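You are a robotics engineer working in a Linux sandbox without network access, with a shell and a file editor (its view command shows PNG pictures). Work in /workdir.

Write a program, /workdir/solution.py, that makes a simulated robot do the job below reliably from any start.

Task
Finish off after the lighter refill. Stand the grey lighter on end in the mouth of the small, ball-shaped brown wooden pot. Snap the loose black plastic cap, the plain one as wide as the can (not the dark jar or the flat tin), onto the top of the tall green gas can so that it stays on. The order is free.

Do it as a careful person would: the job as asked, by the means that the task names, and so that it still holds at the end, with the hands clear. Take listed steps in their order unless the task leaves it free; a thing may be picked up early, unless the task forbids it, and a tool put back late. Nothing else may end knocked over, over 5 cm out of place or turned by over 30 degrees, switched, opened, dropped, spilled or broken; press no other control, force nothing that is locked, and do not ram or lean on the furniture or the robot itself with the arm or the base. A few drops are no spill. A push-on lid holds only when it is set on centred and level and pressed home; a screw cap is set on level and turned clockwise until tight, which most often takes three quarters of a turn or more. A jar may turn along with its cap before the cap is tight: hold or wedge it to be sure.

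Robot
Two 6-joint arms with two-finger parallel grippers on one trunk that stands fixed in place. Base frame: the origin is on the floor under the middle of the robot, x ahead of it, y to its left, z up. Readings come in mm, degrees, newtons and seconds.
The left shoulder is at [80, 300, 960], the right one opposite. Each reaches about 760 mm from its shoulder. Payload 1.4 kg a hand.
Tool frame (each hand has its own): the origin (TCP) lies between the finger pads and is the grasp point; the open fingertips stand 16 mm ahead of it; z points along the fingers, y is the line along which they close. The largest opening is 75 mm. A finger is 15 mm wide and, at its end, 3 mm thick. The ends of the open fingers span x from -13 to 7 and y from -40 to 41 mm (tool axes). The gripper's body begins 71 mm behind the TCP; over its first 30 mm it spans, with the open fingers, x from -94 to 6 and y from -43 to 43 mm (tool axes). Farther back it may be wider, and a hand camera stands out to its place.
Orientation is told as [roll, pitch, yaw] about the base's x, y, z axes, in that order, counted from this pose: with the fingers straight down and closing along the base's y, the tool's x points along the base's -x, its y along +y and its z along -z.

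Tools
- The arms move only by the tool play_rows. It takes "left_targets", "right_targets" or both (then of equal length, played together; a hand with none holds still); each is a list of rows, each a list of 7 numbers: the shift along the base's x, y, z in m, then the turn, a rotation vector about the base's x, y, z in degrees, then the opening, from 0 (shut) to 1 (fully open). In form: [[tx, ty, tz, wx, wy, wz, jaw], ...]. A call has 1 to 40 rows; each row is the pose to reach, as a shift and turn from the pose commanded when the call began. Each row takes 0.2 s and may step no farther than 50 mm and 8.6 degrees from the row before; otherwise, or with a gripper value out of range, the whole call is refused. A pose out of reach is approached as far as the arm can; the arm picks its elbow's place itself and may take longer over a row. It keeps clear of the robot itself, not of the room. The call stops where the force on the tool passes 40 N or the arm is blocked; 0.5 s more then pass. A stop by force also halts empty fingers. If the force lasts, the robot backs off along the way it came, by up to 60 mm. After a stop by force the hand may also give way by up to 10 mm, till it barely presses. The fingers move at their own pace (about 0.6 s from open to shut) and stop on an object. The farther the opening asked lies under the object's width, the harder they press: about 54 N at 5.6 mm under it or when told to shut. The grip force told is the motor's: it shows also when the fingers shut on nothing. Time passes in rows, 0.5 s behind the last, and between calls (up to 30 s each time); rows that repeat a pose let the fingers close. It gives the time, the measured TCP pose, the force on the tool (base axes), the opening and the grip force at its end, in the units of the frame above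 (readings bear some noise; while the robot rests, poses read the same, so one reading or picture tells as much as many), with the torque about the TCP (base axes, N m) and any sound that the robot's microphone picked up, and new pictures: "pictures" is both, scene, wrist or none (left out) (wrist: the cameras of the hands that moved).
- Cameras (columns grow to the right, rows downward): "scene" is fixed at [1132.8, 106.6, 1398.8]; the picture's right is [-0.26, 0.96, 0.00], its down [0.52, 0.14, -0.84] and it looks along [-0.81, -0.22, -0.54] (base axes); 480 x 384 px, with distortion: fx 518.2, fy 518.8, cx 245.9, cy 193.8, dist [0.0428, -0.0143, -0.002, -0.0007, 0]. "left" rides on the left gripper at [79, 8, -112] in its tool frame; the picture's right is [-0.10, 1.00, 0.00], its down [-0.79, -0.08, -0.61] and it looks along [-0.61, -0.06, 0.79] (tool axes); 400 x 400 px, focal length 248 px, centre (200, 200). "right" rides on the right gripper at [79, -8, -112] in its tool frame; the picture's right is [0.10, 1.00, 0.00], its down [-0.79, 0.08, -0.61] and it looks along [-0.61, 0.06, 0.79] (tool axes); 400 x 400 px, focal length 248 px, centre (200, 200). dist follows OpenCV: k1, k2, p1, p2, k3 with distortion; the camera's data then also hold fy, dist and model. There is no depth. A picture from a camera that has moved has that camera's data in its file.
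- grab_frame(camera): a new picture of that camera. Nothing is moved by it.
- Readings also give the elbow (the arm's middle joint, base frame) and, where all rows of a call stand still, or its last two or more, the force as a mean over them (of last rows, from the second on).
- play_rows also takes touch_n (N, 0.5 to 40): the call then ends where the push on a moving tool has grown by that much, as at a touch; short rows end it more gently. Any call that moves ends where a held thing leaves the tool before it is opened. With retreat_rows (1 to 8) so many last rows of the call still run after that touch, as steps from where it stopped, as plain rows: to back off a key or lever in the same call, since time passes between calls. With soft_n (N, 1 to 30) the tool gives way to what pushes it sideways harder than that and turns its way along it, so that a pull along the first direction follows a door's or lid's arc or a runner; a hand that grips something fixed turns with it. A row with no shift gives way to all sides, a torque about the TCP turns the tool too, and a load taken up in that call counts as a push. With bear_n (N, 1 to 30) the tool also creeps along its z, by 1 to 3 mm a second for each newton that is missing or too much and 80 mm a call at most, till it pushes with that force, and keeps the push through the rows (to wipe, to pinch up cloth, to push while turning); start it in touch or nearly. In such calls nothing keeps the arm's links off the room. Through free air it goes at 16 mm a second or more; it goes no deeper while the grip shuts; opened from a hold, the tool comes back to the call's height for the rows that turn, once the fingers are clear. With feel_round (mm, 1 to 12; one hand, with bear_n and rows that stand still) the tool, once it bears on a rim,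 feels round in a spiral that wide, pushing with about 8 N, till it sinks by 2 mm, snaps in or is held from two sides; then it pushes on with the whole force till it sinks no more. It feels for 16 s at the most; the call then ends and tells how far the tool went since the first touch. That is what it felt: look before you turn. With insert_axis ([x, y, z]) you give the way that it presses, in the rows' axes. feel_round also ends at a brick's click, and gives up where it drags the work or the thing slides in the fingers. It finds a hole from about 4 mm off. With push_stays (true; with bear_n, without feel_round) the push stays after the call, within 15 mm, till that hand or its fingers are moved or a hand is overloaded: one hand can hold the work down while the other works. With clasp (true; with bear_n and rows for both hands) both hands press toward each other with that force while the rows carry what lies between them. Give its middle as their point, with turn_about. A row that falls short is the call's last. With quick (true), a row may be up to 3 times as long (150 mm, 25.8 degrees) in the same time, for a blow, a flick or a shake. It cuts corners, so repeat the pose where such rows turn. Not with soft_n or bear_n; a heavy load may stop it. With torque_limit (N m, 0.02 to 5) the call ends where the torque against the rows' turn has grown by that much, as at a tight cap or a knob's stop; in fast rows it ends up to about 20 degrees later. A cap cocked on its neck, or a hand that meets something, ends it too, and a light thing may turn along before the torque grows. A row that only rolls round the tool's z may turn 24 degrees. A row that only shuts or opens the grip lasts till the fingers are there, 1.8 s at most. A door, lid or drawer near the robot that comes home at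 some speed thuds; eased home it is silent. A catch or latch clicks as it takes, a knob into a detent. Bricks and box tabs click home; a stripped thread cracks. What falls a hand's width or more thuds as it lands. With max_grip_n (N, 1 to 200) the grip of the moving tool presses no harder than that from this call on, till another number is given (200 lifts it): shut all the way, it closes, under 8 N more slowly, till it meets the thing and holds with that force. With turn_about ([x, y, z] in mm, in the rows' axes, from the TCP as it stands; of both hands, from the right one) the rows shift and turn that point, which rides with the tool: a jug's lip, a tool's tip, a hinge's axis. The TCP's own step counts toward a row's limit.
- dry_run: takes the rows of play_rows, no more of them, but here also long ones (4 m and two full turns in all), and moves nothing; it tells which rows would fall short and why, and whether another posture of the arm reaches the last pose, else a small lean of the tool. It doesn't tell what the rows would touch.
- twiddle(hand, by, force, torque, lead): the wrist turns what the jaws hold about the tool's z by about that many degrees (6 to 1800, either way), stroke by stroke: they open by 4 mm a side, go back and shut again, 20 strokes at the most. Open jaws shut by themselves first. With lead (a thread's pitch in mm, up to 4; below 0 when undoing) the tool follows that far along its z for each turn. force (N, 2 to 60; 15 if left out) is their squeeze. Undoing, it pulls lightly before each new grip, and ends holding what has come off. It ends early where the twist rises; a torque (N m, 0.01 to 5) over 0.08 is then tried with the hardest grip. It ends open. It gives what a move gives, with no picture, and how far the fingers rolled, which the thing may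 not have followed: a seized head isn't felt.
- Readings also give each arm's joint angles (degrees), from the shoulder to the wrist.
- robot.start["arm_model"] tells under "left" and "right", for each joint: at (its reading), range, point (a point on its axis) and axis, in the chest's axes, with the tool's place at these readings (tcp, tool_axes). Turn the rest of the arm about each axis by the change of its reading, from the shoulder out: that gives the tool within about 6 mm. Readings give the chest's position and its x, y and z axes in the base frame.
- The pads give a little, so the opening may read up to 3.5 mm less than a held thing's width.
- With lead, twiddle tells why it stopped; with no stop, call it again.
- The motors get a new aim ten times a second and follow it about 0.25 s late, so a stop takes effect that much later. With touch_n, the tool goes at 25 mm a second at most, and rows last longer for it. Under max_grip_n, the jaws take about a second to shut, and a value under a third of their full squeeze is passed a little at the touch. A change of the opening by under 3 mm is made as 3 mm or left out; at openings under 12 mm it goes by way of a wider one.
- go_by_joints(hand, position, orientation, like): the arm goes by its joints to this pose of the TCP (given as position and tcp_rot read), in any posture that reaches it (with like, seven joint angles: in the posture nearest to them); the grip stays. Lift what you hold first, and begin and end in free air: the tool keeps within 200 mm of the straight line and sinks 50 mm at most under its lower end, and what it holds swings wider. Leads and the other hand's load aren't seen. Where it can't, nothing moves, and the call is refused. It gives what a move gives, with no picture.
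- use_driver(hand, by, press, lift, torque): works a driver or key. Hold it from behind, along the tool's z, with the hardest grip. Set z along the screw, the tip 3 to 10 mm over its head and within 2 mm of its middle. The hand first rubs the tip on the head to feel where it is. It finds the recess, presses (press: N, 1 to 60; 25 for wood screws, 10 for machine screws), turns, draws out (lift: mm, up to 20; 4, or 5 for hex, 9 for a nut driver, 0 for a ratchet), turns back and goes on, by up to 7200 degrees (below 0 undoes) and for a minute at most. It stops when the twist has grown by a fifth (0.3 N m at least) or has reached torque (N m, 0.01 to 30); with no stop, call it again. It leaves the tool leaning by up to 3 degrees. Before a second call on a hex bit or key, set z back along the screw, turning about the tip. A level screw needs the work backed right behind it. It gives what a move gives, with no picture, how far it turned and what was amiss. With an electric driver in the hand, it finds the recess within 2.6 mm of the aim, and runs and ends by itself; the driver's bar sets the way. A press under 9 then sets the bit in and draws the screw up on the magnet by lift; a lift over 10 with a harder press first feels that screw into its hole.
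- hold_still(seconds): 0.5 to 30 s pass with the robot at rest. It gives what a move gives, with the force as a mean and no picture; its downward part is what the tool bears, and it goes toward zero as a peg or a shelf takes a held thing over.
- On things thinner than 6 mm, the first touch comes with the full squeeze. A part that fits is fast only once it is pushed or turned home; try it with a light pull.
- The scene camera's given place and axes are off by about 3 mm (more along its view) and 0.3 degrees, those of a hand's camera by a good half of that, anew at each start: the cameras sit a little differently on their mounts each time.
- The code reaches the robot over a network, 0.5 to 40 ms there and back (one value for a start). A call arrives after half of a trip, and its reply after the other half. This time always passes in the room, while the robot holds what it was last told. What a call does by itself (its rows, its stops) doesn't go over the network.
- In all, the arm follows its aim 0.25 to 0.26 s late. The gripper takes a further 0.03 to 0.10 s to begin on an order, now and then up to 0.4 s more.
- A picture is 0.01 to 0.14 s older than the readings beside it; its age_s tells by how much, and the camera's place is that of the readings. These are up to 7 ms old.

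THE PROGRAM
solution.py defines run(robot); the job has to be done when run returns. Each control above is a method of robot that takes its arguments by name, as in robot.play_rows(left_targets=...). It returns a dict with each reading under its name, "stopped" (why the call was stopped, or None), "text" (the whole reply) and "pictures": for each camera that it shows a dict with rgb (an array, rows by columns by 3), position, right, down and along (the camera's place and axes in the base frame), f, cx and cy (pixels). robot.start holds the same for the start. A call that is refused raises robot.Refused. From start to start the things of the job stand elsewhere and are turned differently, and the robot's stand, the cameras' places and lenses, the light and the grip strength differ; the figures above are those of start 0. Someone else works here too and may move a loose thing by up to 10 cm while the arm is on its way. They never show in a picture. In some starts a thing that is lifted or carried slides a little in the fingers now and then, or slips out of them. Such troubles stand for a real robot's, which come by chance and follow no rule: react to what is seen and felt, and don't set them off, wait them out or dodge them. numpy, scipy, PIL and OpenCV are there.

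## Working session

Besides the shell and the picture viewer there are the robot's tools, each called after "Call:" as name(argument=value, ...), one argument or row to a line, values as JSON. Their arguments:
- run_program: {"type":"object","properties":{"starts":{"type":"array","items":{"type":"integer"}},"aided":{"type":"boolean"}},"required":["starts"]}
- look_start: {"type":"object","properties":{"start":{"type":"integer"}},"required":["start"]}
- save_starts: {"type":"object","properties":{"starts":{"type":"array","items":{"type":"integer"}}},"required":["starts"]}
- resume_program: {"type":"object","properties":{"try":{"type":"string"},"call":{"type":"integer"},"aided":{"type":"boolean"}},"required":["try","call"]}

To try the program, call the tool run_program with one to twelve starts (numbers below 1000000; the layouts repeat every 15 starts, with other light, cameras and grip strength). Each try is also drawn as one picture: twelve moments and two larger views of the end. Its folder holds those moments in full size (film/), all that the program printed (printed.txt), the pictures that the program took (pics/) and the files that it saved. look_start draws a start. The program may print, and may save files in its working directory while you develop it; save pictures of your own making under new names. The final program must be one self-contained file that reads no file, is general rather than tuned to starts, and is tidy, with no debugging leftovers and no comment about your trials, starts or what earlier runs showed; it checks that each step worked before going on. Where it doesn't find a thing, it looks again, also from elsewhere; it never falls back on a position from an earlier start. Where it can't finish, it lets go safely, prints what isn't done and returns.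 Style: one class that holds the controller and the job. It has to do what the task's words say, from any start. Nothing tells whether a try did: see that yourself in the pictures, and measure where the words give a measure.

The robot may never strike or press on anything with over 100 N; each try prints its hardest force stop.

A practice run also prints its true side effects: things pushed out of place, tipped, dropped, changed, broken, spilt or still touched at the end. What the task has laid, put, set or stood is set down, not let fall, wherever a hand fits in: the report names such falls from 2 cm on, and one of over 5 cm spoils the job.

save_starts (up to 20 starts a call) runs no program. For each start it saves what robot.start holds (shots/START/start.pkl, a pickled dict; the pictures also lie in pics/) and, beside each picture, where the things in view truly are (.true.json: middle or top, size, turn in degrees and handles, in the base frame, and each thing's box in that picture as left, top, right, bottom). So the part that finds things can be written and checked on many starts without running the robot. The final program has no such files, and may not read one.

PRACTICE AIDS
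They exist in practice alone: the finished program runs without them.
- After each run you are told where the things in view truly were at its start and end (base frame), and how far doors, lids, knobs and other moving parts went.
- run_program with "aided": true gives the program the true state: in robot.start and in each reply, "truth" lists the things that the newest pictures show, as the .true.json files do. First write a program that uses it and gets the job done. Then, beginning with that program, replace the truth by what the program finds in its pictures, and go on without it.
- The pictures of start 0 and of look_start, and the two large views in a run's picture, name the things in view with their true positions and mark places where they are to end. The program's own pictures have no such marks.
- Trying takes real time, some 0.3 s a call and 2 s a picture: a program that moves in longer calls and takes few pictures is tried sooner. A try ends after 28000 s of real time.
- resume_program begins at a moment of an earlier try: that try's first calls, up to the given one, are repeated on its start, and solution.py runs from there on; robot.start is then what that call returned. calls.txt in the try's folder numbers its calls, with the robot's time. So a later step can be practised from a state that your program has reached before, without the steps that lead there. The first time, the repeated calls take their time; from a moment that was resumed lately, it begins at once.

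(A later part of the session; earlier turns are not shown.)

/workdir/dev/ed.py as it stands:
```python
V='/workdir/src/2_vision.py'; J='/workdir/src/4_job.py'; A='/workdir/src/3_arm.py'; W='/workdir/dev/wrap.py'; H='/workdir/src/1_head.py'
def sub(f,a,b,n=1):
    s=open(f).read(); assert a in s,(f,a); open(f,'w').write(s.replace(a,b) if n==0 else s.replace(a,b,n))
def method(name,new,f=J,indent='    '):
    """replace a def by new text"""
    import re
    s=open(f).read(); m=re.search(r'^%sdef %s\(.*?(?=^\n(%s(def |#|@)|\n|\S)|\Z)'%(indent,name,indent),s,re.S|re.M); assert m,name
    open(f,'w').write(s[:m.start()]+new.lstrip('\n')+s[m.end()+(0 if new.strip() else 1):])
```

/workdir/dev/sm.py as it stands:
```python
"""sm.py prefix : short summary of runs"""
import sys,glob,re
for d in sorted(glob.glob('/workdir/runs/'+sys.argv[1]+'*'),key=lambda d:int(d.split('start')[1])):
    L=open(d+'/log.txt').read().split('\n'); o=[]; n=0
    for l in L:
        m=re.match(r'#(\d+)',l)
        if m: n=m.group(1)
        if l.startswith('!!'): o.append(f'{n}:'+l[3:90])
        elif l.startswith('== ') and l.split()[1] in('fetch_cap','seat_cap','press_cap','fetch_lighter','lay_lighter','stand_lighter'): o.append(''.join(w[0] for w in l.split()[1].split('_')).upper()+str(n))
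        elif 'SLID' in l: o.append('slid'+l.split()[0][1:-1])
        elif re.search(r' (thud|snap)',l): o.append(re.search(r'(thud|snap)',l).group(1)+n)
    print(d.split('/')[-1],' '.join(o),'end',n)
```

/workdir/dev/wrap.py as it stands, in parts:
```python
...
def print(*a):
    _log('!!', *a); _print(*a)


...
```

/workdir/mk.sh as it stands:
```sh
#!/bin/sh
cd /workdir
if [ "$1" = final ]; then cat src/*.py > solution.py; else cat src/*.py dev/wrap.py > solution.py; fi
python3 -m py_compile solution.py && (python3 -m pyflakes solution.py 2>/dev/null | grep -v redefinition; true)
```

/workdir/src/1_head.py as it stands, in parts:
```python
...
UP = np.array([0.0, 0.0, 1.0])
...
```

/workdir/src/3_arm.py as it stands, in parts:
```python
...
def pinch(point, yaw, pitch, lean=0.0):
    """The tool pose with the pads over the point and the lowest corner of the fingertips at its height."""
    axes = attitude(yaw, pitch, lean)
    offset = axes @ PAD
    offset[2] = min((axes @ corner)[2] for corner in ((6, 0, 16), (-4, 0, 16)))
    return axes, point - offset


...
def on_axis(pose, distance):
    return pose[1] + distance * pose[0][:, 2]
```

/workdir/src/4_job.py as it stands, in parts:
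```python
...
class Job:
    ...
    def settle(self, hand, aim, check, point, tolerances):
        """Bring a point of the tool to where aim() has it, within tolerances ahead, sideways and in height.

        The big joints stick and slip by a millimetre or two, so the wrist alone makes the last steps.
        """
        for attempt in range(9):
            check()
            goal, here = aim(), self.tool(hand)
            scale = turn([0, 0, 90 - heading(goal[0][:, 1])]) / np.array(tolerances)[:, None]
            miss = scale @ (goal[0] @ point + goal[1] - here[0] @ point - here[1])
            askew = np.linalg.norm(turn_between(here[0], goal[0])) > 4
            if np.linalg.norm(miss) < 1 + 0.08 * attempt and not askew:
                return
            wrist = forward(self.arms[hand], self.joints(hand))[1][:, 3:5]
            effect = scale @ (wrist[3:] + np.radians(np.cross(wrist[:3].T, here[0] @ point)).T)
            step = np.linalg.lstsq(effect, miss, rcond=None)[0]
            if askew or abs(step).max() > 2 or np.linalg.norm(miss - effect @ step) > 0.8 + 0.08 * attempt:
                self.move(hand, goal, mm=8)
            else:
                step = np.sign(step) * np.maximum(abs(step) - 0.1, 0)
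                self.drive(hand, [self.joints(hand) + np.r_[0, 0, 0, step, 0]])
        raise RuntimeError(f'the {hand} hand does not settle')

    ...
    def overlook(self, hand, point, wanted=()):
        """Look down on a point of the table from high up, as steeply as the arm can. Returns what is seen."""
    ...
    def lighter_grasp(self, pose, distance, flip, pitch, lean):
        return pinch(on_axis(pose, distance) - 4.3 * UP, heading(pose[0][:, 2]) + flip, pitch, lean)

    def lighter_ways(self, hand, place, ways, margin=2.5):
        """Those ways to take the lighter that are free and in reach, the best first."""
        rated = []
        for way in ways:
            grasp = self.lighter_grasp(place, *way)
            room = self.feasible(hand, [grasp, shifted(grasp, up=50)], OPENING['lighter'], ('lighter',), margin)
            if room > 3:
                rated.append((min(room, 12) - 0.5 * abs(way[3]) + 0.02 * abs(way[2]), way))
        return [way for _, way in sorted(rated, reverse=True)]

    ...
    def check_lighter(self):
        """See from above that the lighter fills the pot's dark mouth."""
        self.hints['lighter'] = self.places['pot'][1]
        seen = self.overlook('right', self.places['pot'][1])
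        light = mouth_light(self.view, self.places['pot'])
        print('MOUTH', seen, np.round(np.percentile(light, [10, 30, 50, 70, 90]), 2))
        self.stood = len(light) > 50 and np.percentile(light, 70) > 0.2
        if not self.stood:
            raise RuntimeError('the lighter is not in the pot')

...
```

```bash
cd /workdir/dev; python3 - <<'E'
from ed import *
sub(J,"return pinch(on_axis(pose, distance) - 4.3 * UP, heading","return pinch(on_axis(pose, distance) - (4.3 - 0.27 * abs(lean)) * UP, heading")
sub(J,"min(room, 12) - 0.5 * abs(way[3])","min(room, 11) - 0.7 * abs(way[3])")
sub(J,"< 1 + 0.08 * attempt and","< 1 + 0.13 * attempt and")
sub(J,"> 0.8 + 0.08 * attempt","> 0.8 + 0.13 * attempt")
sub(J,"        print('MOUTH', seen, np.round(np.percentile(light, [10, 30, 50, 70, 90]), 2))\n","")
sub(J,"        seen = self.overlook('right', self.places['pot'][1])\n","        self.overlook('right', self.places['pot'][1])\n")
sub(J,"np.percentile(light, 70) > 0.2","np.median(light) > 0.2")
E
OMP_NUM_THREADS=1 timeout 550 python3 mock.py 40 2 any; cd ..; ./mk.sh
```

```text
0 FAIL lighter->[604.  54.] can [549. 113.] pot [ 569. -249.] rows 253 calls 29 cpu 13 (24, 'can') ['Setback: the lighter is out of reach.', 'Setback: the lighter is out of reach.', 'Setback: the lighter is out of reach.']
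12 ok lighter->[569.  60.] can [499. 113.] pot [ 710. -154.] rows 453 calls 50 cpu 4 (-16, 'can') []
15 ok pot->[ 546. -300.] can [549. 113.] pot [ 546. -300.] rows 462 calls 52 cpu 4 (-4, 'can') []
24 ok lighter->[553.  61.] can [499. 113.] pot [ 572. -202.] rows 460 calls 53 cpu 3 (-3, 'can') []
25 ok lighter->[535.  79.] can [499. 163.] pot [ 570. -241.] rows 475 calls 54 cpu 7 (-2, 'can') []
```

Call:
run_program(
  starts=[1001,2002,3003,4019,5005,6006,7027,8008],
  aided=true,
)

```text
start 1001: the program ran to its end; ended at 155 s after 96 calls; force stops 0; side effects: none; picture: runs/026_start1001/film.png
truly, at the start (base frame, mm): pocket lighter middle [478.0, 45.0, 768.0], turned -85.0 degrees; small wooden pot middle [546.0, -257.0, 784.0], turned 24.0 degrees; butane can middle [499.0, 113.0, 857.0], turned -75.0 degrees; square file middle [433.0, 267.0, 763.0], turned -65.0 degrees; mechanical pencil middle [499.0, 219.0, 764.0], turned -48.0 degrees; steel micro spatula middle [465.0, 155.0, 762.0], turned 6.0 degrees; stubby screwdriver middle [562.0, 221.0, 770.0], turned 14.0 degrees; ballpoint pen middle [566.0, 215.0, 765.0], turned -94.0 degrees; clipper lever middle [604.0, 291.0, 767.0], turned to -0.0 degrees (shut 0.0, open 360.0); nail clipper middle [605.0, 293.0, 765.0], turned -109.0 degrees; brass spacer middle [618.0, 331.0, 764.0], turned 16.0 degrees; thick filling nozzle middle [450.0, 78.0, 767.0], turned 0.0 degrees; chewing gum pack middle [617.0, 234.0, 764.0], turned -39.0 degrees; splitter lead middle [580.0, 142.0, 764.0]; splitter lead middle [588.0, 138.0, 764.0]; splitter socket middle [552.0, 97.0, 765.0], turned 82.0 degrees
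truly, at the end (base frame, mm): pocket lighter middle [545.0, -257.0, 804.0], turned -82.0 degrees; small wooden pot middle [546.0, -257.0, 784.0], turned 24.0 degrees; butane can middle [499.0, 112.0, 857.0], turned -75.0 degrees; can cap middle [499.0, 112.0, 959.0], turned 9.0 degrees; spark wheel middle [546.0, -259.0, 843.0], turned to 0.0 degrees (shut 0.0, open 360.0); mechanical pencil middle [499.0, 219.0, 764.0], turned -48.0 degrees; stubby screwdriver middle [562.0, 221.0, 770.0], turned 14.0 degrees; ballpoint pen middle [566.0, 215.0, 765.0], turned -94.0 degrees; clipper lever middle [604.0, 291.0, 767.0], turned to -0.0 degrees (shut 0.0, open 360.0); nail clipper middle [605.0, 293.0, 765.0], turned -109.0 degrees; splitter lead middle [580.0, 142.0, 764.0]; splitter socket middle [552.0, 97.0, 765.0], turned 82.0 degrees; paper tissue strip middle [481.0, 26.0, 762.0], its own corners [[431.0, -143.0, 760.0], [526.0, -141.0, 760.0], [545.0, 195.0, 771.0], [441.0, 179.0, 763.0]], 100% lying open; splitter lead middle [588.0, 138.0, 764.0]; chewing gum pack middle [617.0, 234.0, 764.0], turned -39.0 degrees; splitter socket middle [565.0, 95.0, 765.0], turned 88.0 degrees
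truly, parts that move: clipper lever turns from 0 (shut) to 360 (open) degrees: -0 at the start, -0 to -0 on the way, -0 at the end; gas lever slides from 0 (shut) to 3 (open) mm: -0 at the start, -0 to -0 on the way, -0 at the end; spark wheel turns from 0 (shut) to 360 (open) degrees: 0 at the start, 0 to 0 on the way, 0 at the end; valve stem slides from 0 (shut) to 2 (open) mm: -0 at the start, -0 to -0 on the way, -0 at the end; torch button slides from 0 (shut) to 2 (open) mm: -0 at the start, -0 to -0 on the way, -0 at the end
t 155.3 calls 96 pics 40 cpu 23

start 2002: the program ran to its end; ended at 173 s after 109 calls; force stops 0; side effects: none; picture: runs/026_start2002/film.png
truly, at the start (base frame, mm): pocket lighter middle [478.0, 45.0, 768.0], turned -85.0 degrees; small wooden pot middle [647.0, -277.0, 784.0], turned -46.0 degrees; butane can middle [499.0, 113.0, 857.0], turned -75.0 degrees; square file middle [433.0, 267.0, 763.0], turned -65.0 degrees; mechanical pencil middle [499.0, 219.0, 764.0], turned -48.0 degrees; steel micro spatula middle [465.0, 155.0, 762.0], turned 6.0 degrees; stubby screwdriver middle [562.0, 221.0, 770.0], turned 14.0 degrees; ballpoint pen middle [566.0, 215.0, 765.0], turned -94.0 degrees; clipper lever middle [604.0, 291.0, 767.0], turned to -0.0 degrees (shut 0.0, open 360.0); nail clipper middle [605.0, 293.0, 765.0], turned -109.0 degrees; thick filling nozzle middle [450.0, 78.0, 767.0], turned 0.0 degrees; brass spacer middle [618.0, 331.0, 764.0], turned 16.0 degrees; chewing gum pack middle [617.0, 234.0, 764.0], turned -39.0 degrees; splitter lead middle [580.0, 142.0, 764.0]; splitter lead middle [588.0, 138.0, 764.0]; splitter socket middle [552.0, 97.0, 765.0], turned 82.0 degrees
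truly, at the end (base frame, mm): pocket lighter middle [646.0, -276.0, 804.0], turned -85.0 degrees; small wooden pot middle [647.0, -277.0, 784.0], turned -46.0 degrees; butane can middle [499.0, 113.0, 857.0], turned -75.0 degrees; can cap middle [499.0, 113.0, 959.0], turned 10.0 degrees; square file middle [433.0, 267.0, 763.0], turned -65.0 degrees; mechanical pencil middle [499.0, 219.0, 764.0], turned -48.0 degrees; stubby screwdriver middle [562.0, 221.0, 770.0], turned 14.0 degrees; ballpoint pen middle [566.0, 215.0, 765.0], turned -94.0 degrees; spark wheel middle [646.0, -278.0, 843.0], turned to 0.0 degrees (shut 0.0, open 360.0); clipper lever middle [604.0, 291.0, 767.0], turned to -0.0 degrees (shut 0.0, open 360.0); splitter lead middle [580.0, 142.0, 764.0]; paper tissue strip middle [480.0, 26.0, 761.0], its own corners [[427.0, -143.0, 760.0], [523.0, -143.0, 760.0], [545.0, 195.0, 771.0], [441.0, 179.0, 763.0]], 100% lying open; splitter socket middle [552.0, 97.0, 765.0], turned 82.0 degrees; nail clipper middle [605.0, 293.0, 765.0], turned -109.0 degrees; splitter lead middle [588.0, 138.0, 764.0]; chewing gum pack middle [617.0, 234.0, 764.0], turned -39.0 degrees
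truly, parts that move: clipper lever turns from 0 (shut) to 360 (open) degrees: -0 at the start, -0 to -0 on the way, -0 at the end; valve stem slides from 0 (shut) to 2 (open) mm: -0 at the start, -0 to -0 on the way, -0 at the end; gas lever slides from 0 (shut) to 3 (open) mm: -0 at the start, -0 to -0 on the way, -0 at the end; spark wheel turns from 0 (shut) to 360 (open) degrees: 0 at the start, 0 to 0 on the way, 0 at the end; torch button slides from 0 (shut) to 2 (open) mm: -0 at the start, -0 to -0 on the way, -0 at the end
t 172.9 calls 109 pics 47 cpu 31

start 3003: the program ran to its end; ended at 163 s after 99 calls; force stops 1, the hardest at 40 N; side effects: none; picture: runs/026_start3003/film.png
truly, at the start (base frame, mm): pocket lighter middle [478.0, 45.0, 768.0], turned -85.0 degrees; small wooden pot middle [635.0, -175.0, 784.0], turned -178.0 degrees; butane can middle [499.0, 113.0, 857.0], turned -75.0 degrees; square file middle [433.0, 267.0, 763.0], turned -65.0 degrees; mechanical pencil middle [499.0, 219.0, 764.0], turned -48.0 degrees; steel micro spatula middle [465.0, 155.0, 762.0], turned 6.0 degrees; stubby screwdriver middle [562.0, 221.0, 770.0], turned 14.0 degrees; ballpoint pen middle [566.0, 215.0, 765.0], turned -94.0 degrees; clipper lever middle [604.0, 291.0, 767.0], turned to -0.0 degrees (shut 0.0, open 360.0); nail clipper middle [605.0, 293.0, 765.0], turned -109.0 degrees; brass spacer middle [618.0, 331.0, 764.0], turned 16.0 degrees; chewing gum pack middle [617.0, 234.0, 764.0], turned -39.0 degrees; thick filling nozzle middle [450.0, 78.0, 767.0], turned 0.0 degrees; splitter lead middle [580.0, 142.0, 764.0]; splitter lead middle [588.0, 138.0, 764.0]; smoked box lid middle [682.0, 311.0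, 863.0], turned to -0.0 degrees (shut 0.0, open 110.0)
truly, at the end (base frame, mm): pocket lighter middle [635.0, -176.0, 804.0], turned -75.0 degrees; small wooden pot middle [635.0, -175.0, 784.0], turned -178.0 degrees; butane can middle [500.0, 108.0, 857.0], turned -77.0 degrees; can cap middle [500.0, 108.0, 959.0], turned 10.0 degrees; mechanical pencil middle [499.0, 219.0, 764.0], turned -48.0 degrees; stubby screwdriver middle [562.0, 221.0, 770.0], turned 14.0 degrees; ballpoint pen middle [566.0, 215.0, 765.0], turned -94.0 degrees; paper tissue strip middle [478.0, 30.0, 762.0], its own corners [[429.0, -140.0, 760.0], [524.0, -138.0, 760.0], [540.0, 199.0, 770.0], [436.0, 181.0, 766.0]], 100% lying open; clipper lever middle [604.0, 291.0, 767.0], turned to -0.0 degrees (shut 0.0, open 360.0); splitter lead middle [580.0, 142.0, 764.0]; splitter socket middle [552.0, 97.0, 765.0], turned 82.0 degrees; nail clipper middle [605.0, 293.0, 765.0], turned -109.0 degrees; splitter lead middle [588.0, 138.0, 764.0]; splitter socket middle [565.0, 95.0, 765.0], turned 88.0 degrees; chewing gum pack middle [617.0, 234.0, 764.0], turned -39.0 degrees; thin gold ring middle [583.0, 118.0, 762.0], turned 19.0 degrees
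truly, parts that move: clipper lever turns from 0 (shut) to 360 (open) degrees: -0 at the start, -0 to -0 on the way, -0 at the end; smoked box lid turns from 0 (shut) to 110 (open) degrees: -0 at the start, -0 to -0 on the way, -0 at the end; valve stem slides from 0 (shut) to 2 (open) mm: -0 at the start, -0 to -0 on the way, -0 at the end; gas lever slides from 0 (shut) to 3 (open) mm: -0 at the start, -0 to -0 on the way, -0 at the end; torch button slides from 0 (shut) to 2 (open) mm: -0 at the start, -0 to -0 on the way, -0 at the end; spark wheel turns from 0 (shut) to 360 (open) degrees: 0 at the start, 0 to 0 on the way, 0 at the end
Setback: the left arm was stopped: stopped in row 2 (left hand): the force on the tool passed its limit at 40 N (the readings are from after the stop); the commanded pose is now the measured one.
t 163.1 calls 99 pics 41 cpu 24

start 4019: the program ran to its end; ended at 167 s after 108 calls; force stops 0; side effects: none; picture: runs/026_start4019/film.png
truly, at the start (base frame, mm): pocket lighter middle [478.0, -5.0, 768.0], turned -85.0 degrees; small wooden pot middle [590.0, -236.0, 784.0], turned -103.0 degrees; butane can middle [499.0, 63.0, 857.0], turned -75.0 degrees; square file middle [433.0, 217.0, 763.0], turned -65.0 degrees; mechanical pencil middle [499.0, 169.0, 764.0], turned -48.0 degrees; steel micro spatula middle [465.0, 105.0, 762.0], turned 6.0 degrees; push pin middle [488.0, -47.0, 765.0], turned 76.0 degrees; stubby screwdriver middle [562.0, 171.0, 770.0], turned 14.0 degrees; can cap middle [600.0, -100.0, 778.0], turned 0.0 degrees; ballpoint pen middle [566.0, 165.0, 765.0], turned -94.0 degrees; paper tissue strip middle [480.0, -24.0, 761.0], its own corners [[427.0, -193.0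, 760.0], [523.0, -193.0, 760.0], [545.0, 145.0, 771.0], [441.0, 129.0, 763.0]], 100% lying open; clipper lever middle [604.0, 241.0, 767.0], turned to -0.0 degrees (shut 0.0, open 360.0); nail clipper middle [605.0, 243.0, 765.0], turned -109.0 degrees; thick filling nozzle middle [450.0, 28.0, 767.0], turned 0.0 degrees; brass spacer middle [618.0, 281.0, 764.0], turned 16.0 degrees; chewing gum pack middle [617.0, 184.0, 764.0], turned -39.0 degrees
truly, at the end (base frame, mm): pocket lighter middle [591.0, -236.0, 804.0], turned -79.0 degrees; small wooden pot middle [590.0, -236.0, 784.0], turned -103.0 degrees; butane can middle [499.0, 62.0, 857.0], turned -75.0 degrees; can cap middle [499.0, 62.0, 959.0], turned -8.0 degrees; mechanical pencil middle [499.0, 169.0, 764.0], turned -48.0 degrees; spark wheel middle [592.0, -238.0, 843.0], turned to 0.0 degrees (shut 0.0, open 360.0); gas lever middle [593.0, -245.0, 838.0], slid to -0.0 (shut 0.0, open 3.0); stubby screwdriver middle [562.0, 171.0, 770.0], turned 14.0 degrees; ballpoint pen middle [566.0, 165.0, 765.0], turned -94.0 degrees; thick filling nozzle middle [450.0, 28.0, 767.0], turned 0.0 degrees; push pin middle [488.0, -46.0, 765.0], turned 77.0 degrees; clipper lever middle [604.0, 241.0, 767.0], turned to -0.0 degrees (shut 0.0, open 360.0); nail clipper middle [605.0, 243.0, 765.0], turned -109.0 degrees; brass spacer middle [618.0, 281.0, 764.0], turned 16.0 degrees; paper tissue strip middle [480.0, -24.0, 761.0], its own corners [[427.0, -193.0, 760.0], [523.0, -193.0, 760.0], [545.0, 145.0, 771.0], [441.0, 129.0, 763.0]], 100% lying open; chewing gum pack middle [617.0, 184.0, 764.0], turned -39.0 degrees
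truly, parts that move: clipper lever turns from 0 (shut) to 360 (open) degrees: -0 at the start, -0 to -0 on the way, -0 at the end; torch button slides from 0 (shut) to 2 (open) mm: -0 at the start, -0 to -0 on the way, -0 at the end; valve stem slides from 0 (shut) to 2 (open) mm: -0 at the start, -0 to -0 on the way, -0 at the end; gas lever slides from 0 (shut) to 3 (open) mm: -0 at the start, -0 to -0 on the way, -0 at the end; spark wheel turns from 0 (shut) to 360 (open) degrees: 0 at the start, 0 to 0 on the way, 0 at the end; smoked box lid turns from 0 (shut) to 110 (open) degrees: -0 at the start, -0 to -0 on the way, -0 at the end
t 167.1 calls 108 pics 46 cpu 26

start 5005: the program ran to its end; ended at 155 s after 94 calls; force stops 0; side effects: none; picture: runs/026_start5005/film.png
truly, at the start (base frame, mm): pocket lighter middle [478.0, 95.0, 768.0], turned -85.0 degrees; small wooden pot middle [570.0, -241.0, 784.0], turned -122.0 degrees; butane can middle [499.0, 163.0, 857.0], turned -75.0 degrees; square file middle [433.0, 317.0, 763.0], turned -65.0 degrees; mechanical pencil middle [499.0, 269.0, 764.0], turned -48.0 degrees; steel micro spatula middle [465.0, 205.0, 762.0], turned 6.0 degrees; stubby screwdriver middle [562.0, 271.0, 770.0], turned 14.0 degrees; ballpoint pen middle [566.0, 265.0, 765.0], turned -94.0 degrees; thick filling nozzle middle [450.0, 128.0, 767.0], turned 0.0 degrees; clipper lever middle [604.0, 341.0, 767.0], turned to -0.0 degrees (shut 0.0, open 360.0); splitter lead middle [580.0, 192.0, 764.0]; nail clipper middle [605.0, 343.0, 765.0], turned -109.0 degrees; splitter socket middle [552.0, 147.0, 765.0], turned 82.0 degrees; chewing gum pack middle [617.0, 284.0, 764.0], turned -39.0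 degrees; splitter lead middle [588.0, 188.0, 764.0]; thin gold ring middle [583.0, 168.0, 762.0], turned 19.0 degrees
truly, at the end (base frame, mm): pocket lighter middle [570.0, -241.0, 804.0], turned -80.0 degrees; small wooden pot middle [570.0, -241.0, 784.0], turned -122.0 degrees; butane can middle [499.0, 163.0, 857.0], turned -75.0 degrees; can cap middle [499.0, 163.0, 959.0], turned 11.0 degrees; square file middle [433.0, 317.0, 763.0], turned -65.0 degrees; mechanical pencil middle [499.0, 269.0, 764.0], turned -48.0 degrees; stubby screwdriver middle [562.0, 271.0, 770.0], turned 14.0 degrees; ballpoint pen middle [566.0, 265.0, 765.0], turned -94.0 degrees; paper tissue strip middle [481.0, 76.0, 761.0], its own corners [[429.0, -94.0, 760.0], [525.0, -92.0, 760.0], [545.0, 245.0, 771.0], [441.0, 229.0, 763.0]], 100% lying open; splitter socket middle [552.0, 147.0, 765.0], turned 82.0 degrees; splitter lead middle [580.0, 192.0, 764.0]; push pin middle [488.0, 55.0, 765.0], turned 76.0 degrees; splitter socket middle [565.0, 145.0, 765.0], turned 88.0 degrees; splitter lead middle [588.0, 188.0, 764.0]; thin gold ring middle [583.0, 168.0, 762.0], turned 19.0 degrees; clipper lever middle [604.0, 341.0, 767.0], turned to -0.0 degrees (shut 0.0, open 360.0)
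truly, parts that move: clipper lever turns from 0 (shut) to 360 (open) degrees: -0 at the start, -0 to -0 on the way, -0 at the end; valve stem slides from 0 (shut) to 2 (open) mm: -0 at the start, -0 to -0 on the way, -0 at the end; gas lever slides from 0 (shut) to 3 (open) mm: -0 at the start, -0 to -0 on the way, -0 at the end; spark wheel turns from 0 (shut) to 360 (open) degrees: 0 at the start, 0 to 0 on the way, 0 at the end; torch button slides from 0 (shut) to 2 (open) mm: -0 at the start, -0 to -0 on the way, -0 at the end
t 154.9 calls 94 pics 38 cpu 21

start 6006: the program ran to its end; ended at 152 s after 94 calls; force stops 0; side effects: none; picture: runs/026_start6006/film.png
truly, at the start (base frame, mm): pocket lighter middle [478.0, 45.0, 768.0], turned -85.0 degrees; small wooden pot middle [681.0, -198.0, 784.0], turned 80.0 degrees; butane can middle [499.0, 113.0, 857.0], turned -75.0 degrees; square file middle [433.0, 267.0, 763.0], turned -65.0 degrees; mechanical pencil middle [499.0, 219.0, 764.0], turned -48.0 degrees; steel micro spatula middle [465.0, 155.0, 762.0], turned 6.0 degrees; stubby screwdriver middle [562.0, 221.0, 770.0], turned 14.0 degrees; ballpoint pen middle [566.0, 215.0, 765.0], turned -94.0 degrees; clipper lever middle [604.0, 291.0, 767.0], turned to -0.0 degrees (shut 0.0, open 360.0); nail clipper middle [605.0, 293.0, 765.0], turned -109.0 degrees; brass spacer middle [618.0, 331.0, 764.0], turned 16.0 degrees; thick filling nozzle middle [450.0, 78.0, 767.0], turned 0.0 degrees; chewing gum pack middle [617.0, 234.0, 764.0], turned -39.0 degrees; splitter lead middle [580.0, 142.0, 764.0]; splitter lead middle [588.0, 138.0, 764.0]; splitter socket middle [552.0, 97.0, 765.0], turned 82.0 degrees
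truly, at the end (base frame, mm): pocket lighter middle [682.0, -200.0, 804.0], turned -76.0 degrees; small wooden pot middle [681.0, -198.0, 784.0], turned 80.0 degrees; butane can middle [499.0, 112.0, 857.0], turned -75.0 degrees; can cap middle [499.0, 112.0, 959.0], turned 19.0 degrees; square file middle [433.0, 267.0, 763.0], turned -65.0 degrees; steel micro spatula middle [465.0, 155.0, 762.0], turned 6.0 degrees; mechanical pencil middle [499.0, 219.0, 764.0], turned -48.0 degrees; stubby screwdriver middle [562.0, 221.0, 770.0], turned 14.0 degrees; ballpoint pen middle [566.0, 215.0, 765.0], turned -94.0 degrees; clipper lever middle [604.0, 291.0, 767.0], turned to -0.0 degrees (shut 0.0, open 360.0); splitter lead middle [580.0, 142.0, 764.0]; splitter socket middle [552.0, 97.0, 765.0], turned 82.0 degrees; nail clipper middle [605.0, 293.0, 765.0], turned -109.0 degrees; paper tissue strip middle [480.0, 26.0, 761.0], its own corners [[427.0, -143.0, 760.0], [523.0, -143.0, 760.0], [545.0, 195.0, 771.0], [441.0, 179.0, 763.0]], 100% lying open; splitter lead middle [588.0, 138.0, 764.0]; chewing gum pack middle [617.0, 234.0, 764.0], turned -39.0 degrees
truly, parts that move: clipper lever turns from 0 (shut) to 360 (open) degrees: -0 at the start, -0 to -0 on the way, -0 at the end; gas lever slides from 0 (shut) to 3 (open) mm: -0 at the start, -0 to -0 on the way, -0 at the end; spark wheel turns from 0 (shut) to 360 (open) degrees: 0 at the start, 0 to 0 on the way, 0 at the end; valve stem slides from 0 (shut) to 2 (open) mm: -0 at the start, -0 to -0 on the way, -0 at the end; torch button slides from 0 (shut) to 2 (open) mm: -0 at the start, -0 to -0 on the way, -0 at the end
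t 151.7 calls 94 pics 40 cpu 22

start 7027: the program ran to its end; ended at 166 s after 110 calls; force stops 0; side effects: none; picture: runs/026_start7027/film.png
truly, at the start (base frame, mm): pocket lighter middle [478.0, 45.0, 768.0], turned -85.0 degrees; small wooden pot middle [647.0, -277.0, 784.0], turned -46.0 degrees; butane can middle [499.0, 113.0, 857.0], turned -75.0 degrees; square file middle [433.0, 267.0, 763.0], turned -65.0 degrees; mechanical pencil middle [499.0, 219.0, 764.0], turned -48.0 degrees; steel micro spatula middle [465.0, 155.0, 762.0], turned 6.0 degrees; stubby screwdriver middle [562.0, 221.0, 770.0], turned 14.0 degrees; ballpoint pen middle [566.0, 215.0, 765.0], turned -94.0 degrees; clipper lever middle [604.0, 291.0, 767.0], turned to -0.0 degrees (shut 0.0, open 360.0); nail clipper middle [605.0, 293.0, 765.0], turned -109.0 degrees; brass spacer middle [618.0, 331.0, 764.0], turned 16.0 degrees; chewing gum pack middle [617.0, 234.0, 764.0], turned -39.0 degrees; splitter lead middle [580.0, 142.0, 764.0]; splitter lead middle [588.0, 138.0, 764.0]; splitter socket middle [552.0, 97.0, 765.0], turned 82.0 degrees; thin gold ring middle [583.0, 118.0, 762.0], turned 19.0 degrees
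truly, at the end (base frame, mm): pocket lighter middle [648.0, -276.0, 804.0], turned -85.0 degrees; small wooden pot middle [647.0, -277.0, 784.0], turned -45.0 degrees; butane can middle [499.0, 112.0, 857.0], turned -75.0 degrees; square file middle [433.0, 267.0, 763.0], turned -65.0 degrees; can cap middle [499.0, 112.0, 959.0], turned 10.0 degrees; steel micro spatula middle [465.0, 155.0, 762.0], turned 6.0 degrees; mechanical pencil middle [499.0, 219.0, 764.0], turned -48.0 degrees; stubby screwdriver middle [562.0, 221.0, 770.0], turned 14.0 degrees; ballpoint pen middle [566.0, 215.0, 765.0], turned -94.0 degrees; clipper lever middle [604.0, 291.0, 767.0], turned to -0.0 degrees (shut 0.0, open 360.0); splitter lead middle [580.0, 142.0, 764.0]; paper tissue strip middle [480.0, 26.0, 761.0], its own corners [[427.0, -143.0, 760.0], [523.0, -143.0, 760.0], [545.0, 195.0, 771.0], [441.0, 179.0, 763.0]], 100% lying open; nail clipper middle [605.0, 293.0, 765.0], turned -109.0 degrees; splitter socket middle [552.0, 97.0, 765.0], turned 82.0 degrees; splitter lead middle [588.0, 138.0, 764.0]; chewing gum pack middle [617.0, 234.0, 764.0], turned -39.0 degrees
truly, parts that move: clipper lever turns from 0 (shut) to 360 (open) degrees: -0 at the start, -0 to -0 on the way, -0 at the end; smoked box lid turns from 0 (shut) to 110 (open) degrees: -0 at the start, -0 to -0 on the way, -0 at the end; gas lever slides from 0 (shut) to 3 (open) mm: -0 at the start, -0 to -0 on the way, -0 at the end; spark wheel turns from 0 (shut) to 360 (open) degrees: 0 at the start, 0 to 0 on the way, 0 at the end; valve stem slides from 0 (shut) to 2 (open) mm: -0 at the start, -0 to -0 on the way, -0 at the end; torch button slides from 0 (shut) to 2 (open) mm: -0 at the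 start, -0 to -0 on the way, -0 at the end
t 165.9 calls 110 pics 48 cpu 24

start 8008: the program ran to its end; ended at 169 s after 102 calls; force stops 0; side effects: none; picture: runs/026_start8008/film.png
truly, at the start (base frame, mm): pocket lighter middle [528.0, 95.0, 768.0], turned -85.0 degrees; small wooden pot middle [636.0, -224.0, 784.0], turned 173.0 degrees; butane can middle [549.0, 163.0, 857.0], turned -75.0 degrees; square file middle [483.0, 317.0, 763.0], turned -65.0 degrees; mechanical pencil middle [549.0, 269.0, 764.0], turned -48.0 degrees; stubby screwdriver middle [612.0, 271.0, 770.0], turned 14.0 degrees; thick filling nozzle middle [500.0, 128.0, 767.0], turned 0.0 degrees; ballpoint pen middle [616.0, 265.0, 765.0], turned -94.0 degrees; paper tissue strip middle [530.0, 76.0, 761.0], its own corners [[477.0, -93.0, 760.0], [573.0, -93.0, 760.0], [595.0, 245.0, 771.0], [491.0, 229.0, 763.0]], 100% lying open; splitter socket middle [602.0, 147.0, 765.0], turned 82.0 degrees; splitter lead middle [630.0, 192.0, 764.0]; clipper lever middle [654.0, 341.0, 767.0], turned to -0.0 degrees (shut 0.0, open 360.0); nail clipper middle [655.0, 343.0, 765.0], turned -109.0 degrees; splitter lead middle [638.0, 188.0, 764.0]; splitter socket middle [615.0, 145.0, 765.0], turned 88.0 degrees; chewing gum pack middle [667.0, 284.0, 764.0], turned -39.0 degrees
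truly, at the end (base frame, mm): pocket lighter middle [635.0, -224.0, 804.0], turned -79.0 degrees; small wooden pot middle [636.0, -224.0, 784.0], turned 173.0 degrees; butane can middle [546.0, 165.0, 857.0], turned -75.0 degrees; can cap middle [546.0, 167.0, 959.0], turned 11.0 degrees; mechanical pencil middle [549.0, 269.0, 764.0], turned -48.0 degrees; spark wheel middle [635.0, -227.0, 843.0], turned to 0.0 degrees (shut 0.0, open 360.0); gas lever middle [636.0, -233.0, 838.0], slid to -0.0 (shut 0.0, open 3.0); stubby screwdriver middle [612.0, 271.0, 770.0], turned 14.0 degrees; paper tissue strip middle [529.0, 74.0, 763.0], its own corners [[477.0, -93.0, 760.0], [572.0, -92.0, 760.0], [597.0, 225.0, 776.0], [494.0, 224.0, 772.0]], 100% lying open; ballpoint pen middle [616.0, 265.0, 765.0], turned -94.0 degrees; push pin middle [538.0, 62.0, 765.0], turned 80.0 degrees; splitter socket middle [602.0, 147.0, 765.0], turned 82.0 degrees; splitter lead middle [630.0, 192.0, 764.0]; splitter socket middle [615.0, 145.0, 765.0], turned 88.0 degrees; splitter lead middle [638.0, 188.0, 764.0]; thin gold ring middle [633.0, 168.0, 762.0], turned 19.0 degrees
truly, parts that move: clipper lever turns from 0 (shut) to 360 (open) degrees: -0 at the start, -0 to -0 on the way, -0 at the end; gas lever slides from 0 (shut) to 3 (open) mm: -0 at the start, -0 to -0 on the way, -0 at the end; spark wheel turns from 0 (shut) to 360 (open) degrees: 0 at the start, 0 to 0 on the way, 0 at the end; valve stem slides from 0 (shut) to 2 (open) mm: -0 at the start, -0 to -0 on the way, -0 at the end
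t 168.5 calls 102 pics 44 cpu 26
```

```bash
cd /workdir; python3 dev/sm.py 026 | cut -c1-200; awk '/== press_cap/,0' runs/026_start3003/log.txt | grep -E "^#|^!!|^==" | cut -c1-170 | tail -14; grep -h SLID runs/026*/log.txt | cut -c1-150 | sed 's/   //'
```

```text
026_start1001 FL0 LL17 FL25 SL38 slid42 FC56 SC69 slid72 PC82 snap91 end 95
026_start2002 FL0 LL25 FL31 SL44 slid49 FC61 slid81 SC80 PC95 snap104 end 108
026_start3003 FL0 LL17 FL24 SL39 slid42 FC51 SC63 slid67 PC81 snap90 91:Setback: the left arm was stopped: stopped in row 2 (left hand): the force on the tool  PC91 end 98
026_start4019 FL0 LL19 FL26 SL43 slid47 FC60 SC72 slid76 PC92 snap103 end 107
026_start5005 FL0 LL17 FL24 slid36 SL35 FC49 SC62 slid66 PC76 snap89 end 93
026_start6006 FL0 LL17 FL23 SL38 slid41 FC52 slid65 SC64 slid70 PC80 snap89 end 93
026_start7027 FL0 LL17 slid20 FL23 slid43 SL42 slid45 FC62 SC74 slid78 PC96 snap105 end 109
026_start8008 FL0 LL21 FL27 SL40 slid44 FC53 slid73 SC72 PC88 snap97 end 101
#86 t=145.9 play_rows left n=7  [500.3, 111.2, 1019.1] [-0.6, -24.0, -21.9] w 0.0 F [-6.1, 2.7, -3.1]   | miss [1.1, 0.7, 1.4]
#88 t=147.5 play_rows left n=4  [499.4, 109.5, 1003.8] [-0.5, -23.7, -22.3] w 0.0 F [12.1, -5.3, 5.0]   | miss [-0.6, -0.5, -0.3]
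== settle ['left']
#90 t=148.7 play_rows left n=4 {'quick': True} [493.7, 113.5, 998.0] [-0.1, -21.6, -22.5] w 0.0 F [-0.5, -1.0, 0.7] stopped in row 2 (left hand): the force on the tool pa
#91 t=150.7 hold_still right n=0 {'seconds': 1.5} [341.3, -261.6, 957.9] [0.3, -8.5, 2.6] w 75.0 F [0.1, 0.5, 0.1]   | miss [-5.9, 4.1, -18.2]
!! Setback: the left arm was stopped: stopped in row 2 (left hand): the force on the tool passed its limit at 40 N (the readings are from after the stop); the commanded p
== press_cap []
#92 t=153.1 play_rows left n=8  [470.6, 120.5, 1022.7] [-0.7, -23.5, -22.6] w 0.0 F [5.6, -1.5, 2.6]   | miss [-1.1, -0.6, -2.1]
== check_cap ['left']
#94 t=155.4 play_rows left n=7  [500.6, 105.3, 1016.7] [-0.5, -24.1, -22.3] w 0.0 F [-5.6, 3.2, -3.9]   | miss [0.0, 0.6, 0.4]
#95 t=157.1 play_rows left n=6  [472.1, 117.3, 1023.6] [-0.9, -23.9, -22.1] w 0.0 F [5.8, -2.6, 2.8]   | miss [-0.7, 0.4, 0.2]
#96 t=158.7 play_rows left n=3 {'max_grip_n': 200} [470.5, 117.1, 1023.5] [-1.1, -23.9, -21.8] w 74.8 F [0.3, 0.1, -0.6]   | miss [-1.6, -0.6, -0.3]
== check_cap ['left']
#98 t=163.1 play_rows left n=18  [346.9, 251.7, 960.4] [-0.3, -10.4, 1.0] w 74.8 F [4.4, -1.8, 2.0]   | miss [-0.1, 1.0, 0.5]
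[42] grip lighter merit 0.74 steady 0.59 tw [1.0, -2.9, -0.9, 0.8, -0.8, 2.3] SLID foot [53.9, -0.3, 36.8] pitch 64.6 err [-10.3, 3.3, -0.2] true [
[72] grip cap merit 0.95 steady 0.59 tw [0.5, -0.1, -0.4, -2.0, 0.5, 1.8] SLID foot [13.1, 0.7, 23.2] pitch 40.7 err [-1.6, 3.8, -5.2] true [498.0,
[49] grip lighter merit 0.84 steady 0.67 tw [-0.1, -0.9, -0.2, -1.0, 0.5, 2.7] SLID foot [49.9, 0.8, 37.5] pitch 65.5 err [2.9, 2.3, 1.1] true [648
[81] grip cap merit 0.99 steady 0.06 tw [0.0, 0.0, -0.2, -3.6, -0.2, -1.0] SLID foot [14.4, -0.3, 25.9] pitch 40.5 err [4.9, 2.8, 1.2] true [601.0,
[42] grip lighter merit 0.89 steady 0.66 tw [0.1, -1.7, 0.3, 2.0, 0.6, 1.6] SLID foot [48.2, 0.6, 36.6] pitch 63.5 err [-1.7, -0.9, -1.1] true [580
[67] grip cap merit 0.90 steady 0.62 tw [0.3, -0.6, -0.3, -1.5, 0.4, 2.4] SLID foot [15.5, 0.5, 26.2] pitch 40.1 err [-0.8, 0.7, -0.3] true [499.0,
[47] grip lighter merit 0.89 steady 0.56 tw [-0.0, -1.6, -0.1, 2.6, 0.6, 0.9] SLID foot [49.2, 0.7, 34.5] pitch 63.3 err [-0.7, -3.6, -1.5] true [5
[76] grip cap merit 0.95 steady 0.76 tw [0.0, 3.5, 0.0, -0.8, -0.4, 3.6] SLID foot [20.5, -0.3, 26.0] pitch 52.4 err [1.8, -4.8, 1.9] true [497.0, 
[36] grip lighter merit 0.88 steady 0.71 tw [-0.0, 0.0, -0.5, 1.5, -0.4, -0.8] SLID foot [50.8, -0.8, 35.0] pitch 66.5 err [-6.9, -6.4, 2.0] true [
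[66] grip cap merit 0.95 steady 0.77 tw [0.2, -0.8, -0.1, -1.4, 0.1, 2.3] SLID foot [16.5, 0.1, 26.6] pitch 39.9 err [-1.7, -4.2, -4.3] true [499.0
[41] grip lighter merit 0.89 steady 0.60 tw [0.1, -1.1, -0.0, 1.8, -0.5, 1.0] SLID foot [51.7, -0.8, 34.6] pitch 64.9 err [-6.3, -1.0, -0.5] true [
[65] grip cap merit 0.96 steady 0.49 tw [0.3, -0.3, -0.0, -2.5, -0.2, 2.3] SLID foot [12.4, -0.2, 26.1] pitch 39.8 err [-3.7, 0.4, 1.9] true [599.0
[70] grip cap merit 0.85 steady 0.66 tw [0.2, 0.7, -0.2, 2.1, 0.4, -2.6] SLID foot [14.5, 0.2, 23.5] pitch 40.5 err [-7.4, 1.4, -0.6] true [496.0, 
[20] grip lighter merit 0.99 steady 0.55 tw [1.2, 5.9, -2.3, -0.9, -2.0, 0.7] SLID foot [31.2, -1.9, -19.9] pitch 148.6 err [-4.8, 7.6, -3.8] true 
[43] grip lighter merit 0.77 steady 0.52 tw [0.4, 0.6, -1.4, -0.4, -1.6, 0.4] SLID foot [43.9, -0.9, 35.0] pitch 64.5 err [-1.4, 2.3, -0.5] true [4
[45] grip lighter merit 0.80 steady 0.59 tw [0.2, -2.6, -0.1, 1.4, 0.7, 1.7] SLID foot [45.2, -0.2, 36.8] pitch 61.9 err [0.4, 1.7, -3.4] true [586
[78] grip cap merit 0.85 steady 0.62 tw [0.4, -0.5, -0.1, -1.4, 0.2, 2.3] SLID foot [17.1, 0.2, 27.3] pitch 40.3 err [3.1, 0.4, -2.3] true [499.0, 
[44] grip lighter merit 0.90 steady 0.65 tw [0.3, -1.3, -0.4, 1.9, -0.1, 0.8] SLID foot [53.3, -0.1, 34.8] pitch 65.3 err [-7.1, -3.0, 1.2] true [5
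[73] grip cap merit 0.91 steady 0.70 tw [0.2, -2.5, -0.1, -3.7, -0.3, 2.9] SLID foot [10.9, -0.0, 26.0] pitch 37.7 err [-8.8, -2.1, 1.5] true [640.
```

```bash
cd /workdir && wc -l src/* && cat mk.sh
```

```text
   22 src/1_head.py
  370 src/2_vision.py
  107 src/3_arm.py
  747 src/4_job.py
 1246 total
#!/bin/sh
cd /workdir
if [ "$1" = final ]; then cat src/*.py > solution.py; else cat src/*.py dev/wrap.py > solution.py; fi
python3 -m py_compile solution.py && (python3 -m pyflakes solution.py 2>/dev/null | grep -v redefinition; true)
```

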